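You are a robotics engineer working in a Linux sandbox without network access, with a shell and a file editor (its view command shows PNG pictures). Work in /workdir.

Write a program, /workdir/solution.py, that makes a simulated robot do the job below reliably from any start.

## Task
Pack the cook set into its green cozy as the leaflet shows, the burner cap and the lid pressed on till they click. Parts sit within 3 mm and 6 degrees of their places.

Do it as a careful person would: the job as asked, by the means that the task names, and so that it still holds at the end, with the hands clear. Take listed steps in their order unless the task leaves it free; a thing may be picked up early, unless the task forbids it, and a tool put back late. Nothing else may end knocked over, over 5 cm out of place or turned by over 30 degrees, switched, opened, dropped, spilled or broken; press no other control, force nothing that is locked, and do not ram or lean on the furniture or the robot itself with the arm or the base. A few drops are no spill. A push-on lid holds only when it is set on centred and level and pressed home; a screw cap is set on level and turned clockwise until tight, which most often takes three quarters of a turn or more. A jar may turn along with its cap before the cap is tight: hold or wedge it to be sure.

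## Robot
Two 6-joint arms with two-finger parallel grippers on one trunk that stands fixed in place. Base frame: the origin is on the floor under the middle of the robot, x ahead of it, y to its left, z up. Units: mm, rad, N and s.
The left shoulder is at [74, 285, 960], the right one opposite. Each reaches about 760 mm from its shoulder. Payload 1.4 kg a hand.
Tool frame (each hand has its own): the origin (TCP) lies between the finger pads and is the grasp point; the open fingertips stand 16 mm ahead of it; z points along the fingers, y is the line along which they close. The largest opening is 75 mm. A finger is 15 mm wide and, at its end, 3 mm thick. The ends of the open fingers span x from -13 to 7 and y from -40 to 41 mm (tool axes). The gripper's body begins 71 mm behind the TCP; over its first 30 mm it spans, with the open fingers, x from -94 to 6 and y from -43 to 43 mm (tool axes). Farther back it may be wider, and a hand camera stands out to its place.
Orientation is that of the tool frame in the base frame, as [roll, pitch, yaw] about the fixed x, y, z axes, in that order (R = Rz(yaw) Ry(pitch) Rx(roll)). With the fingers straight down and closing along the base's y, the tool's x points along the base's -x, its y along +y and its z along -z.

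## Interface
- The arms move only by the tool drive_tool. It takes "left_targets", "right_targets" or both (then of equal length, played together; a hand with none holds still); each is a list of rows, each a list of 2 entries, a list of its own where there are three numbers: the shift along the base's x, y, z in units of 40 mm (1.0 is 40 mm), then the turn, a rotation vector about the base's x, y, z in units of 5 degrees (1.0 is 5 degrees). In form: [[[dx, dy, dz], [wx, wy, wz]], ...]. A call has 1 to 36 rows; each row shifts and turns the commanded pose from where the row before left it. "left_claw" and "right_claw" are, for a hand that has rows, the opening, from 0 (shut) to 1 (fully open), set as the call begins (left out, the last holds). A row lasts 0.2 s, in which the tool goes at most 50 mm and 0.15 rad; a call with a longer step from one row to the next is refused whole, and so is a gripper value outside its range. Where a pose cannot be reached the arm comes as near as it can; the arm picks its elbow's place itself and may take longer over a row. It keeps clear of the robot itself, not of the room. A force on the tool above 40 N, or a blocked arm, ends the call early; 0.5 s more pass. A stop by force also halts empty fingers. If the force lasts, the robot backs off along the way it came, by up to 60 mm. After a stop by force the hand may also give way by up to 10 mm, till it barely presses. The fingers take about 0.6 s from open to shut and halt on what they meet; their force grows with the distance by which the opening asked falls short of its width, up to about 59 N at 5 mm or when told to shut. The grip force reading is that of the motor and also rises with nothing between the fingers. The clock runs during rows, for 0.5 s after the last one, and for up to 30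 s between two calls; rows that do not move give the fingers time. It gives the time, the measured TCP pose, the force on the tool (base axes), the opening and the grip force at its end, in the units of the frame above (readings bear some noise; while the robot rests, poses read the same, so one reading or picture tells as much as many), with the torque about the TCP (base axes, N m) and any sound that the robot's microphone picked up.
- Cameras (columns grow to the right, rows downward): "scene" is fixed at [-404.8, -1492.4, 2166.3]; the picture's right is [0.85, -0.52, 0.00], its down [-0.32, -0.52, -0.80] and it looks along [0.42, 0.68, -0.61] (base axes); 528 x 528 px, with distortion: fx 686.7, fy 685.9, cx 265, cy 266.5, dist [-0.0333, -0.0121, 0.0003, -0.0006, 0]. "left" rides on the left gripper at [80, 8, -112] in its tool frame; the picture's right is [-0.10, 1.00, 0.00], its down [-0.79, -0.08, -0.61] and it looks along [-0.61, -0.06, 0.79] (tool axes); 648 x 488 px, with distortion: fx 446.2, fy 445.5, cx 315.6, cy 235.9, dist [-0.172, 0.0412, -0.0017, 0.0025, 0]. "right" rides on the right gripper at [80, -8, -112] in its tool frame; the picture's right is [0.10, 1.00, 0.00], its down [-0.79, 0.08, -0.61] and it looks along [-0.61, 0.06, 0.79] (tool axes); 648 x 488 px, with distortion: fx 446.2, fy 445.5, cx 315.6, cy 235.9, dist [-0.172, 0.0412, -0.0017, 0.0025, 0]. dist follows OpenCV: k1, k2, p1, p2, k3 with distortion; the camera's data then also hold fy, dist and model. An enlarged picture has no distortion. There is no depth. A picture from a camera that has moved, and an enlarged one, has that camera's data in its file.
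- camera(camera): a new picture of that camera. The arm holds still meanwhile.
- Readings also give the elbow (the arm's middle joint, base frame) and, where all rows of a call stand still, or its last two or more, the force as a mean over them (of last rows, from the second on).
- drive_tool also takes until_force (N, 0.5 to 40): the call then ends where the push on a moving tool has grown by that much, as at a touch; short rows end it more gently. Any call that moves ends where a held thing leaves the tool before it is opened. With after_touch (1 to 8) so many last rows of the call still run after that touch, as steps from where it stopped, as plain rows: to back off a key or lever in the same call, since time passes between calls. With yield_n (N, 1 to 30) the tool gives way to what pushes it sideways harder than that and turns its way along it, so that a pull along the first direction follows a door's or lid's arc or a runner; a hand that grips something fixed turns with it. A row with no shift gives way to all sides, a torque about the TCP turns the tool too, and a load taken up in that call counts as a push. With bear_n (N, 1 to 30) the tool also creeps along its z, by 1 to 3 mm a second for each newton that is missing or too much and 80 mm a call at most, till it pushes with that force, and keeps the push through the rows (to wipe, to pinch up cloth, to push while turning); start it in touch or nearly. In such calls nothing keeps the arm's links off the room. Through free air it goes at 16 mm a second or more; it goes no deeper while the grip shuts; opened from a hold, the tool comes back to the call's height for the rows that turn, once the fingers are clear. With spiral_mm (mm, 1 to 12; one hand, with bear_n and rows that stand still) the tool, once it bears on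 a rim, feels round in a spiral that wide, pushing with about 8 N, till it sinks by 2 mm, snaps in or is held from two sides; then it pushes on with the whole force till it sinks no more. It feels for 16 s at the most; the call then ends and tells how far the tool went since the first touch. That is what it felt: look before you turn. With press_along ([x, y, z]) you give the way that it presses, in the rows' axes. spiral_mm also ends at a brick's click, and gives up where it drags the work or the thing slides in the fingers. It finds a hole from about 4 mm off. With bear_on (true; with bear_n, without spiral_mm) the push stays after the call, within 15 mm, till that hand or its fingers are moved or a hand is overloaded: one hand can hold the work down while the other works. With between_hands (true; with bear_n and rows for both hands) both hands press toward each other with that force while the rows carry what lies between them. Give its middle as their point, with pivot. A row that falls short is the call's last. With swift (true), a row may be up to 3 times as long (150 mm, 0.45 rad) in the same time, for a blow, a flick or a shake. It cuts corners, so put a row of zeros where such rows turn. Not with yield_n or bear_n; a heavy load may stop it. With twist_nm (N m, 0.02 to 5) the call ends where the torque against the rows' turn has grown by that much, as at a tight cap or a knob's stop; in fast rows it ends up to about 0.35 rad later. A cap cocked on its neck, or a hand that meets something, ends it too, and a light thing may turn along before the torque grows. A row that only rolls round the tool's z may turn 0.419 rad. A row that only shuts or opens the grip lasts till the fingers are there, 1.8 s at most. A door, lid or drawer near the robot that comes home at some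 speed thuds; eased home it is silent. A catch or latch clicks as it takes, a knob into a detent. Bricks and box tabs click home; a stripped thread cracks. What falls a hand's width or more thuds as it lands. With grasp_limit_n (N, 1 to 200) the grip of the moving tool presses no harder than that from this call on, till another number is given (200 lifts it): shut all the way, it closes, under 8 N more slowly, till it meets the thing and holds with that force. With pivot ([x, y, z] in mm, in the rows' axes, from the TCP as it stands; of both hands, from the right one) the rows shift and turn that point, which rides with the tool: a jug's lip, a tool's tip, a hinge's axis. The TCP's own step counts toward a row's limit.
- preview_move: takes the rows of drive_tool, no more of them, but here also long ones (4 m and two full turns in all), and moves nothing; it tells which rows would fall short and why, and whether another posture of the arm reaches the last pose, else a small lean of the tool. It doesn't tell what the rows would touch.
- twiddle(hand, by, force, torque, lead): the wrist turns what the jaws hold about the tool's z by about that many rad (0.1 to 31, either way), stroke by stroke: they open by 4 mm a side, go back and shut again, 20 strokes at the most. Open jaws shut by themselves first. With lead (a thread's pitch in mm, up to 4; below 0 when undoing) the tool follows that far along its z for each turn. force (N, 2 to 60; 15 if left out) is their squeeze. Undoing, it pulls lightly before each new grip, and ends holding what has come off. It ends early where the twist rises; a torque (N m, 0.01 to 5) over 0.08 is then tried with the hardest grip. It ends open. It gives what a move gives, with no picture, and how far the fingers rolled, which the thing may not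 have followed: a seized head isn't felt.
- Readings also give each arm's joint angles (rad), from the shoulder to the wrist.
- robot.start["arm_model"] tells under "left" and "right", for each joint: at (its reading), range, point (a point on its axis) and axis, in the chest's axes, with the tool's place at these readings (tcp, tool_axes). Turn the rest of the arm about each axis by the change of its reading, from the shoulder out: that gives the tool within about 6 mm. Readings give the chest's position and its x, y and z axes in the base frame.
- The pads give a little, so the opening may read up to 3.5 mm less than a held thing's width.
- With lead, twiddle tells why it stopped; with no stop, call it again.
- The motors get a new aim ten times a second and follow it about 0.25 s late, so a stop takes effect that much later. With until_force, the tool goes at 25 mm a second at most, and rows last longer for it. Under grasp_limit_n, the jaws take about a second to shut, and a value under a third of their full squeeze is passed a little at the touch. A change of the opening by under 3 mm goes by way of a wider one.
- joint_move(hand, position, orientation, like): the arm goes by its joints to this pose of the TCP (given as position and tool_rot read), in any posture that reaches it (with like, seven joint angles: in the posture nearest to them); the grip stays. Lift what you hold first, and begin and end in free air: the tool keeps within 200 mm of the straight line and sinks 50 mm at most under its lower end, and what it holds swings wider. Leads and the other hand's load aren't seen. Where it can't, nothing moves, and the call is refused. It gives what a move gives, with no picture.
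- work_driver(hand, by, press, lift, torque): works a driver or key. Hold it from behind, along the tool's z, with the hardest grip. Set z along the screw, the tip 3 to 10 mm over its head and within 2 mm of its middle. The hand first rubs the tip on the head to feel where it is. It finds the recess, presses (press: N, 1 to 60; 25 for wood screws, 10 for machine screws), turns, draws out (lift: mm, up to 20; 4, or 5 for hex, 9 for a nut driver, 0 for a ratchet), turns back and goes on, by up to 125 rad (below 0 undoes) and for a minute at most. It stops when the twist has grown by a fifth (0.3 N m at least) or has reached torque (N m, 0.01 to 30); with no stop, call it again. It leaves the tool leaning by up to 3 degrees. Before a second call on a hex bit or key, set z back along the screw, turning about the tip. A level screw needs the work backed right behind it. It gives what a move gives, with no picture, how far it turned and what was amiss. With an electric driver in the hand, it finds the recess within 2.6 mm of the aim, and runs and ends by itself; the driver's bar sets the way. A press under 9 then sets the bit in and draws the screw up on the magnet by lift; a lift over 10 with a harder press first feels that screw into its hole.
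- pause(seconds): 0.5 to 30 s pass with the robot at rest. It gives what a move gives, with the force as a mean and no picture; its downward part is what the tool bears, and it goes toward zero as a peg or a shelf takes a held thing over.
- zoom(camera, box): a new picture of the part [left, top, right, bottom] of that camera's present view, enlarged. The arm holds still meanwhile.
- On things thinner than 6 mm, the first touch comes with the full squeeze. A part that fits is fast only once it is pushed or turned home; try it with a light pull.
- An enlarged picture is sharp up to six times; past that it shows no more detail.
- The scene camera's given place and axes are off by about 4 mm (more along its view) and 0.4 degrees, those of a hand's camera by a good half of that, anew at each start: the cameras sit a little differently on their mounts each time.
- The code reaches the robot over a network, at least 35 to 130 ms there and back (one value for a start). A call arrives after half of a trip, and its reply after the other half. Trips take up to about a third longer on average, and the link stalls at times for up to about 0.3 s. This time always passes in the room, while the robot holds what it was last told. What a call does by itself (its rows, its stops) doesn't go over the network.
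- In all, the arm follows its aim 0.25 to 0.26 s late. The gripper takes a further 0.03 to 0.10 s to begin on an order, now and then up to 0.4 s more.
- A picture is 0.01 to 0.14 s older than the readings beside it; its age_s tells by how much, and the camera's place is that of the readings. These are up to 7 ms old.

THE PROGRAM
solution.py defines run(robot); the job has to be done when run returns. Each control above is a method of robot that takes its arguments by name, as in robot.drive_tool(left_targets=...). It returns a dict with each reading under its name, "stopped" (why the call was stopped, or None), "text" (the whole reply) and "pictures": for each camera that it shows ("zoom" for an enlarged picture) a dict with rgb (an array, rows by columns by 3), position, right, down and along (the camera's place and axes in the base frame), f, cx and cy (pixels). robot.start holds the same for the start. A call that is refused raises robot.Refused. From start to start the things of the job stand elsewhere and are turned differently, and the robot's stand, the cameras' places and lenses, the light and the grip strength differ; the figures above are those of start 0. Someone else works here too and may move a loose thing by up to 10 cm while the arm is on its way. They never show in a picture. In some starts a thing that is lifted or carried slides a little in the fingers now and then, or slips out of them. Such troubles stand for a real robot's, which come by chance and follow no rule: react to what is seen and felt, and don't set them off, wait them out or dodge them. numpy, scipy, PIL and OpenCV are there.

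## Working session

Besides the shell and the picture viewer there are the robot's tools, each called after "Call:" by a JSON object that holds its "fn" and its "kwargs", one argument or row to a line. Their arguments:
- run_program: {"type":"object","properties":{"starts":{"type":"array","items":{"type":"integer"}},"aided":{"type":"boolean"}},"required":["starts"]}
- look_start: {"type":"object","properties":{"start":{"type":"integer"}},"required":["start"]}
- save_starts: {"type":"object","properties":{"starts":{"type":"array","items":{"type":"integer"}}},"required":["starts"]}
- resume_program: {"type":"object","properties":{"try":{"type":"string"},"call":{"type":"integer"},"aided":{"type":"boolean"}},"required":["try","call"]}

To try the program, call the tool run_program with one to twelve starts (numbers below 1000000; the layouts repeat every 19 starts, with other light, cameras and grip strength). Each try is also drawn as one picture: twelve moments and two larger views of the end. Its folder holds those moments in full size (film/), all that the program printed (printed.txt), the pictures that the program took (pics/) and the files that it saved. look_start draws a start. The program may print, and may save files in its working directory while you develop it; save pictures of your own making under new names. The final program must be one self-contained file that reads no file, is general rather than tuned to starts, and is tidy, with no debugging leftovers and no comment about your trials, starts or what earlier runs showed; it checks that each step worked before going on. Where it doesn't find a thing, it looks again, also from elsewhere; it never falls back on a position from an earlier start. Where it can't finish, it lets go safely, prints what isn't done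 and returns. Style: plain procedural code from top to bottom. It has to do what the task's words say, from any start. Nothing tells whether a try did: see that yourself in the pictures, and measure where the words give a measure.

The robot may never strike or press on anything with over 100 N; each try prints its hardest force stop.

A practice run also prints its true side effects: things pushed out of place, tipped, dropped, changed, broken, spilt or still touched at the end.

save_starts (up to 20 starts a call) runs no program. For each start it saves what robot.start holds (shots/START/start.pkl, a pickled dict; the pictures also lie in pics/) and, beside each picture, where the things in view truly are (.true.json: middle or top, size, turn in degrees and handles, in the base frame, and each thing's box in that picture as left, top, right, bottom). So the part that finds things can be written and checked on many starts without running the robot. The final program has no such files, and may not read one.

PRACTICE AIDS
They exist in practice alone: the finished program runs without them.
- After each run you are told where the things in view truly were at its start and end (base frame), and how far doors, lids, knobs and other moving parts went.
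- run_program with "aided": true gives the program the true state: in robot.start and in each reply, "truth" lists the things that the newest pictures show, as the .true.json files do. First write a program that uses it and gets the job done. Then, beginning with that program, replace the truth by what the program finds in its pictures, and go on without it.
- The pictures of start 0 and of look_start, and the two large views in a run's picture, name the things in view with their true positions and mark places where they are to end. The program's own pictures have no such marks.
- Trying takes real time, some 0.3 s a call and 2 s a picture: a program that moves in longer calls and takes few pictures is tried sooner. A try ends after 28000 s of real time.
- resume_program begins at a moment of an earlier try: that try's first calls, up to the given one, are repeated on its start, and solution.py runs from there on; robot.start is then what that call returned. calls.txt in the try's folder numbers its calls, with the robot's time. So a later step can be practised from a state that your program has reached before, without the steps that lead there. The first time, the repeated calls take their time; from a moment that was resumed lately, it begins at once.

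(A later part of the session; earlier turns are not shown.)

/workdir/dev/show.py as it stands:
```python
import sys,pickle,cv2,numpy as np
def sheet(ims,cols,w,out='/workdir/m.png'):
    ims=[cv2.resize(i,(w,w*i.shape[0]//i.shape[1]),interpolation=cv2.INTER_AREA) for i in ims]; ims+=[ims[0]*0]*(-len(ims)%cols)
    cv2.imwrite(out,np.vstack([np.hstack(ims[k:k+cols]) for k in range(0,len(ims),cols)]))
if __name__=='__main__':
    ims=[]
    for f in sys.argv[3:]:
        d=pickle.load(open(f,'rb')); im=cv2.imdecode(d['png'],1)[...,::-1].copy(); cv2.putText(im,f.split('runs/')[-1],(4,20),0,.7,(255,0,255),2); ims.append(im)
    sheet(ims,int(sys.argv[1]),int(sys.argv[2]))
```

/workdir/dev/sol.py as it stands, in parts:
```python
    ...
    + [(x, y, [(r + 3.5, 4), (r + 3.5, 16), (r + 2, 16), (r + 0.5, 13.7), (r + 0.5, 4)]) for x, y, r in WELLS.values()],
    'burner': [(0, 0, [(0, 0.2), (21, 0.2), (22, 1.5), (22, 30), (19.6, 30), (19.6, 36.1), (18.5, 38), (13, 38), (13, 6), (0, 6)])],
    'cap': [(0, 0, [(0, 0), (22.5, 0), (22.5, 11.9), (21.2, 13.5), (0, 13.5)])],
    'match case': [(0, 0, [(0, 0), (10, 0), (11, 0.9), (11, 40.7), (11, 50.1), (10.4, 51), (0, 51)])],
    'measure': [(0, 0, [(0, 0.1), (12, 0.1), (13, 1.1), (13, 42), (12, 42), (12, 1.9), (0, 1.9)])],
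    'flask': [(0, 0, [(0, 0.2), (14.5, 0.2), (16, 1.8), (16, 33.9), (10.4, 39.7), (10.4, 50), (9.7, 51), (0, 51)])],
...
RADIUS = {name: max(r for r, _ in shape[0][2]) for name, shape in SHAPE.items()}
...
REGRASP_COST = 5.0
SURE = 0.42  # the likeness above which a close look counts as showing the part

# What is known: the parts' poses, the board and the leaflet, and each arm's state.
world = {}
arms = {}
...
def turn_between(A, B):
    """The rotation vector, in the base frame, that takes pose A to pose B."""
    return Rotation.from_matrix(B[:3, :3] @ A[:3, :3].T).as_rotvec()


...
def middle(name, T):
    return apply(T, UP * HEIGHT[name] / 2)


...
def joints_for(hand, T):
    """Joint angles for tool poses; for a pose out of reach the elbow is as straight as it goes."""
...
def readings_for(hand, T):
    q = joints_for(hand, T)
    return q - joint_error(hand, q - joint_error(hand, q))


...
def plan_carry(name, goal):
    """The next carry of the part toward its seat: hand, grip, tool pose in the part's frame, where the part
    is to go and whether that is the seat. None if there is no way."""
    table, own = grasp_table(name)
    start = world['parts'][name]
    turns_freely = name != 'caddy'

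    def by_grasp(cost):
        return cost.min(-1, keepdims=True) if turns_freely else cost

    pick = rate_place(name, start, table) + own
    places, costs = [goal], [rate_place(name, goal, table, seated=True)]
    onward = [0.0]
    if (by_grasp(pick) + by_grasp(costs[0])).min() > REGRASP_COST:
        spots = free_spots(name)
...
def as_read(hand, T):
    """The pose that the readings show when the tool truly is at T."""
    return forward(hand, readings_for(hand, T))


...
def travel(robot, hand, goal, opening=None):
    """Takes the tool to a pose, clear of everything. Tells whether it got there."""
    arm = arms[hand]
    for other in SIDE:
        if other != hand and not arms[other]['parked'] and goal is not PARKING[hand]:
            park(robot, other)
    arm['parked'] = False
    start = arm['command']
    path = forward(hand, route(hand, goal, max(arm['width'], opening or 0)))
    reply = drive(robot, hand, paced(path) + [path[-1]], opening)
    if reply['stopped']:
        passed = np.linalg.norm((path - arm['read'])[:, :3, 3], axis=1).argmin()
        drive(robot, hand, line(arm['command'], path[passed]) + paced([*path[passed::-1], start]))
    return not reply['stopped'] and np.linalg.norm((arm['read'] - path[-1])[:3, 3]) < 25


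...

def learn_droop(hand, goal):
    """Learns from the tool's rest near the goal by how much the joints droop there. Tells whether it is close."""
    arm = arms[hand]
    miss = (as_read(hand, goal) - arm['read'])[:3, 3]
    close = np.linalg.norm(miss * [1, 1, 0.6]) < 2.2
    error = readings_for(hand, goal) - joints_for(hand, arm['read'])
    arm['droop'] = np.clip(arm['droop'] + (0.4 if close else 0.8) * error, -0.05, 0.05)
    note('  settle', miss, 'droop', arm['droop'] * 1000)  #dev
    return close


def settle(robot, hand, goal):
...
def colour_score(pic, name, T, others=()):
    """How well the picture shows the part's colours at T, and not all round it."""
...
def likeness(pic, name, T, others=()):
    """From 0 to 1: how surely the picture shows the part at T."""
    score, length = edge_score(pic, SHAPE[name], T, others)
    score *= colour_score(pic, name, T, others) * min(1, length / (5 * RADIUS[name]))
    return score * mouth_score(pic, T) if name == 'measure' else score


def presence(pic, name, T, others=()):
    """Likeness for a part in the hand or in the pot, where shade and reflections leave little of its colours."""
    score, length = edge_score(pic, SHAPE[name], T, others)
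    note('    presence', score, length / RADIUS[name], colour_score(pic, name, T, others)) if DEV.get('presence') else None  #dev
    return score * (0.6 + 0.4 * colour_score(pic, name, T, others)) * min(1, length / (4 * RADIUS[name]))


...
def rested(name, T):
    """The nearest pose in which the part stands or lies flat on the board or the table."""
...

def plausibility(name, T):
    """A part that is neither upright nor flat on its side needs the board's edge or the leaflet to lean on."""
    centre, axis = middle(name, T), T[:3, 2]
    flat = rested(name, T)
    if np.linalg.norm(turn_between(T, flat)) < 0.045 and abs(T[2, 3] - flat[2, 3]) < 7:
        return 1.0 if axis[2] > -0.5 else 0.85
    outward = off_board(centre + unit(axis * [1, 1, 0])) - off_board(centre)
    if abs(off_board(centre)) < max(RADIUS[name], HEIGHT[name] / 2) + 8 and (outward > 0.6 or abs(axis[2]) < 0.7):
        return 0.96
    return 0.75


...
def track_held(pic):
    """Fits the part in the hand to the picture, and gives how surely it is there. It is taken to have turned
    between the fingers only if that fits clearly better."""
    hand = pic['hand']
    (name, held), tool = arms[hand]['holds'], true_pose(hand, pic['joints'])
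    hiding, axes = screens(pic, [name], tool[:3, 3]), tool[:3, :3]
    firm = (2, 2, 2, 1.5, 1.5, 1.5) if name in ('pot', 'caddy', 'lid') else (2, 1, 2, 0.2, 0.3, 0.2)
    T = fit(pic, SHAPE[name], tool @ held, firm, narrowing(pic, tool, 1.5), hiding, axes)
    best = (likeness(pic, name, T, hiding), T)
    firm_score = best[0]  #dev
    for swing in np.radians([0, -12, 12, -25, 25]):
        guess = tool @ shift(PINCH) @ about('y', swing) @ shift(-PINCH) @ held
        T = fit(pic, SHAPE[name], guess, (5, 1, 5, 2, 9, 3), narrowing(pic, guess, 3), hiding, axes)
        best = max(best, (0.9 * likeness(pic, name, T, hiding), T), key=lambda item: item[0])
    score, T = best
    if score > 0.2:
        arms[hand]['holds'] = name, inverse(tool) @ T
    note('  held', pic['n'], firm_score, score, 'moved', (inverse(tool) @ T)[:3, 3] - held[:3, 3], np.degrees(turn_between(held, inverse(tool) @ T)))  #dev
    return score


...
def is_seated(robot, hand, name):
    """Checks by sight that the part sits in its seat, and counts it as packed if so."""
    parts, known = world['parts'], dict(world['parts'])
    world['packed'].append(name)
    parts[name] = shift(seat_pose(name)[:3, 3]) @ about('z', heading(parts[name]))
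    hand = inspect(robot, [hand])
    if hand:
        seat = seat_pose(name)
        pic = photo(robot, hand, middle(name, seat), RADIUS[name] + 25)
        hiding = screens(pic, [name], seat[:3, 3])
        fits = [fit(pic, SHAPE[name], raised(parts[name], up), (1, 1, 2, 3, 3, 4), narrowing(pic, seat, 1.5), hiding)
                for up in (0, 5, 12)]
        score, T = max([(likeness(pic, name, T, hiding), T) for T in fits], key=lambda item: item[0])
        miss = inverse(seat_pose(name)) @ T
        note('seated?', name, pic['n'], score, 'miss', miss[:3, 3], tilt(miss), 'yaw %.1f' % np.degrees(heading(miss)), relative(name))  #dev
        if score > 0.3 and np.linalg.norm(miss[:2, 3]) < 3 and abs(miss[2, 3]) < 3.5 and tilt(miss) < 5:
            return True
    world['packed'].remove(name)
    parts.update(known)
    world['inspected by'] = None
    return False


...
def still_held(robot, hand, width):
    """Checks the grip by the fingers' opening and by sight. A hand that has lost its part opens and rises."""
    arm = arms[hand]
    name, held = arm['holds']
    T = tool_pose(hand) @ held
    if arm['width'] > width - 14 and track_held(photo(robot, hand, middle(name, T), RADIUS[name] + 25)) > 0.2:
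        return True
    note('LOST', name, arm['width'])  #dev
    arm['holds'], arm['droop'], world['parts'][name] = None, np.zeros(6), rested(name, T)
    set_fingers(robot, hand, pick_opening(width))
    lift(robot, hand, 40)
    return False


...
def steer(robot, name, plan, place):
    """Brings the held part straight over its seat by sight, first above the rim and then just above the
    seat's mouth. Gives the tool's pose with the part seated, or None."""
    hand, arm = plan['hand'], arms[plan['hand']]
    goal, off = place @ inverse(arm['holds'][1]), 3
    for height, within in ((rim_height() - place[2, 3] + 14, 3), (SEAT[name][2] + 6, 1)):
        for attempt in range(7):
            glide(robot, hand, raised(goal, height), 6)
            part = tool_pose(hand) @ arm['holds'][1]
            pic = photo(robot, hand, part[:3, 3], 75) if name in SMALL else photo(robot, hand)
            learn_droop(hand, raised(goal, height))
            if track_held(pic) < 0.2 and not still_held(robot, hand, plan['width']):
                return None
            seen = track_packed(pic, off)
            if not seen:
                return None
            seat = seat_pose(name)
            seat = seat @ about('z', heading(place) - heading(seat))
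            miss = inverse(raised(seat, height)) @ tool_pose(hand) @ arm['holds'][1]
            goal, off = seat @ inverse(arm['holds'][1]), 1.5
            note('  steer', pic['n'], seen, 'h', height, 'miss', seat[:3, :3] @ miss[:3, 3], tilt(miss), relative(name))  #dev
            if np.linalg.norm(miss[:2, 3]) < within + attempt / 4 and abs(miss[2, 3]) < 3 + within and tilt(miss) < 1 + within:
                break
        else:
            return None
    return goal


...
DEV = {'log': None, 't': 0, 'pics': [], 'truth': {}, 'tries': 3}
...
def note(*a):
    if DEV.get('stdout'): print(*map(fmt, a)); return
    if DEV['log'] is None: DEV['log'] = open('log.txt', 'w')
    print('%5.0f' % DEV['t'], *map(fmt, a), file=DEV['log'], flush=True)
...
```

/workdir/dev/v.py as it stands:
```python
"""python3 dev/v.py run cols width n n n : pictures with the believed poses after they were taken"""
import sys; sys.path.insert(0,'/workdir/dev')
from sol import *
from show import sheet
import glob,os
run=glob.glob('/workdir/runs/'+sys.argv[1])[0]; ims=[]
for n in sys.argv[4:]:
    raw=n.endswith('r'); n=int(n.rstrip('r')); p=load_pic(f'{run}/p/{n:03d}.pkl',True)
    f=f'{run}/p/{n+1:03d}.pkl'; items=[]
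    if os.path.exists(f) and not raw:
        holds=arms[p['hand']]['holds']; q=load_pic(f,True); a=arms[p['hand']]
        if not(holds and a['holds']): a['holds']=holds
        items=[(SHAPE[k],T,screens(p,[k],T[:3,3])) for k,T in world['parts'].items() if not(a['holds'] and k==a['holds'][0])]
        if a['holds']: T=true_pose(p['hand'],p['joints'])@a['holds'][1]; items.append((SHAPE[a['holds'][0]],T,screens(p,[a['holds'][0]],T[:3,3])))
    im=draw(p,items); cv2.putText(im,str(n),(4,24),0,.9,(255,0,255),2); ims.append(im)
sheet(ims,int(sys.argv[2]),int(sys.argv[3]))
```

```bash
cd /workdir && cat > dev/ed.py <<'EOF'
def sub(f, a, b):
    f = '/workdir/src/' + f; s = open(f).read()
    assert s.count(a) == 1, (f, a, s.count(a))
    open(f, 'w').write(s.replace(a, b))
EOF
python3 - <<'EOF'
import sys; sys.path.insert(0,'dev')
from ed import sub
sub('e_fit.py', '''    note('    presence', score, length / RADIUS[name], colour_score(pic, name, T, others)) if DEV.get('presence') else None  #dev
    return score * (0.6 + 0.4 * colour_score''', '''    return score * (0.75 + 0.25 * colour_score''')
# radii
sub('a_core.py', "(21, 0.2), (22, 1.5), (22, 30), (19.6, 30), (19.6, 36.1), (18.5, 38)", "(20.9, 0.2), (21.9, 1.5), (21.9, 30), (19.5, 30), (19.5, 36.1), (18.4, 38)")
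sub('a_core.py', "(22.5, 0), (22.5, 11.9), (21.2, 13.5)", "(22.35, 0), (22.35, 11.9), (21.05, 13.5)")
sub('a_core.py', "(10, 0), (11, 0.9), (11, 40.7), (11, 50.1), (10.4, 51)", "(9.9, 0), (10.9, 0.9), (10.9, 40.7), (10.9, 50.1), (10.3, 51)")
sub('a_core.py', "(12, 0.1), (13, 1.1), (13, 42), (12, 42), (12, 1.9)", "(11.95, 0.1), (12.95, 1.1), (12.95, 42), (11.95, 42), (11.95, 1.9)")
# flat parts are planned as they rest
sub('f_find.py', '''def plausibility(name, T):
    """A part that is neither upright nor flat on its side needs the board's edge or the leaflet to lean on."""
    centre, axis = middle(name, T), T[:3, 2]
    flat = rested(name, T)
    if np.linalg.norm(turn_between(T, flat)) < 0.045 and abs(T[2, 3] - flat[2, 3]) < 7:
''', '''def is_flat(name, T):
    flat = rested(name, T)
    return np.linalg.norm(turn_between(T, flat)) < 0.045 and abs(T[2, 3] - flat[2, 3]) < 7


def plausibility(name, T):
    """A part that is neither upright nor flat on its side needs the board's edge or the leaflet to lean on."""
    centre, axis = middle(name, T), T[:3, 2]
    if is_flat(name, T):
''')
sub('b_plan.py', '''    start = world['parts'][name]
''', '''    start = world['parts'][name]
    start = rested(name, start) if is_flat(name, start) else start
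''')
# gain schedule
sub('c_move.py', '''def learn_droop(hand, goal):
    """Learns from the tool's rest near the goal by how much the joints droop there. Tells whether it is close."""
    arm = arms[hand]
    miss = (as_read(hand, goal) - arm['read'])[:3, 3]
    close = np.linalg.norm(miss * [1, 1, 0.6]) < 2.2
    error = readings_for(hand, goal) - joints_for(hand, arm['read'])
    arm['droop'] = np.clip(arm['droop'] + (0.4 if close else 0.8) * error, -0.05, 0.05)
    note('  settle', miss, 'droop', arm['droop'] * 1000)  #dev
    return close
''', '''def learn_droop(hand, goal):
    """Learns from the tool's rest near the goal by how much the joints droop there, less with each time.
    Tells whether it is close."""
    arm = arms[hand]
    miss = (as_read(hand, goal) - arm['read'])[:3, 3]
    error = readings_for(hand, goal) - joints_for(hand, arm['read'])
    arm['rests'] += 1
    arm['droop'] = np.clip(arm['droop'] + max(1 / (arm['rests'] + 0.5), 0.25) * error, -0.05, 0.05)
    note('  settle', miss, 'droop', arm['droop'] * 1000)  #dev
    return np.linalg.norm(miss * [1, 1, 0.6]) < 2.2
''')
sub('c_move.py', "    arm['parked'] = False\n", "    arm['parked'], arm['rests'] = False, 0\n")
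# held and seated checks
sub('g_track.py', "best = (likeness(pic, name, T, hiding), T)\n", "best = (presence(pic, name, T, hiding), T)\n")
sub('g_track.py', "(0.9 * likeness(pic, name, T, hiding), T)", "(0.9 * presence(pic, name, T, hiding), T)")
sub('g_track.py', "    if score > 0.2:\n        arms[hand]['holds']", "    if score > HELD:\n        arms[hand]['holds']")
sub('h_act.py', "RADIUS[name] + 25)) > 0.2:", "RADIUS[name] + 25)) > HELD:")
sub('h_act.py', "track_held(pic) < 0.2", "track_held(pic) < HELD")
sub('a_core.py', "SURE = 0.42  # the likeness above which a close look counts as showing the part\n",
    "SURE = 0.42  # the likeness above which a close look counts as showing the part\nHELD, SEATED = 0.42, 0.56  # the presence above which a part counts as in the hand, and as in its seat\n")
sub('g_track.py', "max([(likeness(pic, name, T, hiding), T) for T in fits]", "max([(presence(pic, name, T, hiding), T) for T in fits]")
sub('g_track.py', "if score > 0.3 and np.linalg", "if score > SEATED and np.linalg")
EOF
python3 build.py && python3 build.py dev/sol.py && python3 -c "import ast;ast.parse(open('solution.py').read())"
```

```text
(no output)
```

Call:
{"fn": "run_program", "kwargs": {
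  "starts": [15,12,4,10],
  "aided": true
}}

```text
start 15: the program ran to its end; ended at 768 s after 362 calls; force stops 0; side effects: none; picture: runs/021_start15/film.png
truly, at the start (base frame, mm): wide camp pot middle [374.0, 228.0, 782.0], turned -159.0 degrees; orange caddy middle [370.0, -188.0, 775.0], turned -98.0 degrees; brass spirit burner middle [593.0, -347.0, 768.0], turned -6.0 degrees; small fuel flask middle [612.0, -176.0, 774.0], turned 4.0 degrees; blue fuel measure middle [425.0, -337.0, 770.0], turned -149.0 degrees; yellow match case middle [444.0, -383.0, 774.0], turned -173.0 degrees; black burner cap middle [514.0, -242.0, 756.0], turned 180.0 degrees; wide camp pot lid middle [574.0, 300.0, 761.0], turned -73.0 degrees; cook set board middle [479.0, -20.0, 744.0], turned -90.0 degrees; green pot cozy middle [504.0, -20.0, 767.0], turned -90.0 degrees
truly, at the end (base frame, mm): wide camp pot middle [506.0, -20.0, 787.0], turned -115.0 degrees; orange caddy middle [508.0, -19.0, 783.0], turned -90.0 degrees; brass spirit burner middle [508.0, 16.0, 780.0], turned 88.0 degrees; yellow match case middle [466.0, -29.0, 787.0], turned -100.0 degrees; black burner cap middle [508.0, 16.0, 798.0], turned -65.0 degrees; wide camp pot lid middle [506.0, -20.0, 827.0], turned -135.0 degrees
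The cook set is packed.

start 12: the program ran to its end; ended at 749 s after 339 calls; force stops 0; side effects: none; picture: runs/021_start12/film.png
truly, at the start (base frame, mm): wide camp pot middle [330.0, 255.0, 782.0], turned 84.0 degrees; orange caddy middle [380.0, -136.0, 775.0], turned 97.0 degrees; brass spirit burner middle [519.0, -50.0, 768.0], turned -90.0 degrees; small fuel flask middle [415.0, -276.0, 774.0], turned 107.0 degrees; blue fuel measure middle [330.0, -279.0, 770.0], turned 102.0 degrees; yellow match case middle [534.0, -111.0, 774.0], turned 125.0 degrees; black burner cap middle [520.0, -279.0, 756.0], turned 35.0 degrees; wide camp pot lid middle [535.0, 423.0, 761.0], turned 79.0 degrees; green pot cozy middle [454.0, 80.0, 767.0], turned -90.0 degrees; cook set board middle [429.0, 80.0, 744.0], turned -90.0 degrees; cook set leaflet middle [721.0, 56.0, 873.0], turned -93.0 degrees
truly, at the end (base frame, mm): wide camp pot middle [455.0, 79.0, 787.0], turned 137.0 degrees; orange caddy middle [456.0, 79.0, 783.0], turned -91.0 degrees; brass spirit burner middle [457.0, 114.0, 780.0], turned -37.0 degrees; yellow match case middle [415.0, 70.0, 787.0], turned 116.0 degrees; black burner cap middle [457.0, 114.0, 798.0], turned 134.0 degrees; wide camp pot lid middle [455.0, 79.0, 827.0], turned 8.0 degrees; green pot cozy middle [455.0, 80.0, 767.0], turned -90.0 degrees; cook set board middle [429.0, 80.0, 744.0], turned -90.0 degrees; teal pack towel middle [465.0, -662.0, 761.0]
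The cook set is packed.

start 4: the program ran to its end; ended at 534 s after 235 calls; force stops 0; side effects: none; picture: runs/021_start4/film.png
truly, at the start (base frame, mm): wide camp pot middle [333.0, 342.0, 782.0], turned -99.0 degrees; orange caddy middle [330.0, -61.0, 775.0], turned 78.0 degrees; brass spirit burner middle [460.0, 14.0, 768.0], turned -177.0 degrees; small fuel flask middle [537.0, -89.0, 774.0], turned 68.0 degrees; blue fuel measure middle [488.0, -217.0, 770.0], turned -147.0 degrees; yellow match case middle [559.0, 90.0, 774.0], turned 101.0 degrees; black burner cap middle [295.0, 80.0, 756.0], turned 134.0 degrees; wide camp pot lid middle [528.0, 448.0, 761.0], turned 74.0 degrees; green pot cozy middle [454.0, 130.0, 767.0], turned -90.0 degrees; cook set board middle [429.0, 130.0, 744.0], turned -90.0 degrees; cook set leaflet middle [700.0, 120.0, 873.0], turned -93.0 degrees
truly, at the end (base frame, mm): wide camp pot middle [454.0, 129.0, 787.0], turned 168.0 degrees; orange caddy middle [456.0, 128.0, 783.0], turned -90.0 degrees; brass spirit burner middle [456.0, 165.0, 780.0], turned -176.0 degrees; small fuel flask middle [542.0, -7.0, 774.0], turned 69.0 degrees; blue fuel measure middle [488.0, -217.0, 770.0], turned -147.0 degrees; yellow match case middle [559.0, 90.0, 774.0], turned 101.0 degrees; black burner cap middle [456.0, 165.0, 798.0], turned 127.0 degrees; wide camp pot lid middle [528.0, 448.0, 761.0], turned 74.0 degrees; teal pack towel middle [465.0, -612.0, 761.0]; cook set board middle [429.0, 130.0, 744.0], turned -90.0 degrees; green pot cozy middle [453.0, 129.0, 767.0], turned -90.0 degrees
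Not packed: match case, measure, flask, lid

start 10: the program ran to its end; ended at 1144 s after 599 calls; force stops 5, the hardest at 40 N; side effects: none; picture: runs/021_start10/film.png
truly, at the start (base frame, mm): wide camp pot middle [431.0, 398.0, 782.0], turned -105.0 degrees; orange caddy middle [369.0, -104.0, 775.0], turned 104.0 degrees; brass spirit burner middle [599.0, -153.0, 768.0], turned 138.0 degrees; small fuel flask middle [581.0, -266.0, 774.0], turned 59.0 degrees; blue fuel measure middle [377.0, 92.0, 770.0], turned 175.0 degrees; yellow match case middle [494.0, -275.0, 774.0], turned 134.0 degrees; black burner cap middle [366.0, -257.0, 756.0], turned -177.0 degrees; wide camp pot lid middle [645.0, 409.0, 759.0], turned 130.0 degrees; cook set board middle [479.0, 80.0, 744.0], turned -90.0 degrees; green pot cozy middle [504.0, 80.0, 767.0], turned -90.0 degrees
truly, at the end (base frame, mm): wide camp pot middle [508.0, 78.0, 787.0], turned -149.0 degrees; orange caddy middle [508.0, 77.0, 783.0], turned -90.0 degrees; brass spirit burner middle [639.0, -128.0, 765.0], turned 117.0 degrees; small fuel flask middle [564.0, -200.0, 765.0], turned -46.0 degrees; blue fuel measure middle [343.0, 68.0, 762.0], turned 86.0 degrees; yellow match case middle [494.0, -275.0, 774.0], turned 134.0 degrees; black burner cap middle [366.0, -257.0, 756.0], turned -177.0 degrees; wide camp pot lid middle [645.0, 410.0, 759.0], turned 130.0 degrees; teal pack towel middle [515.0, -662.0, 761.0]; cook set board middle [479.0, 80.0, 744.0], turned -90.0 degrees; green pot cozy middle [506.0, 78.0, 767.0], turned -90.0 degrees
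Not packed: burner, cap, match case, measure, flask, lid
```

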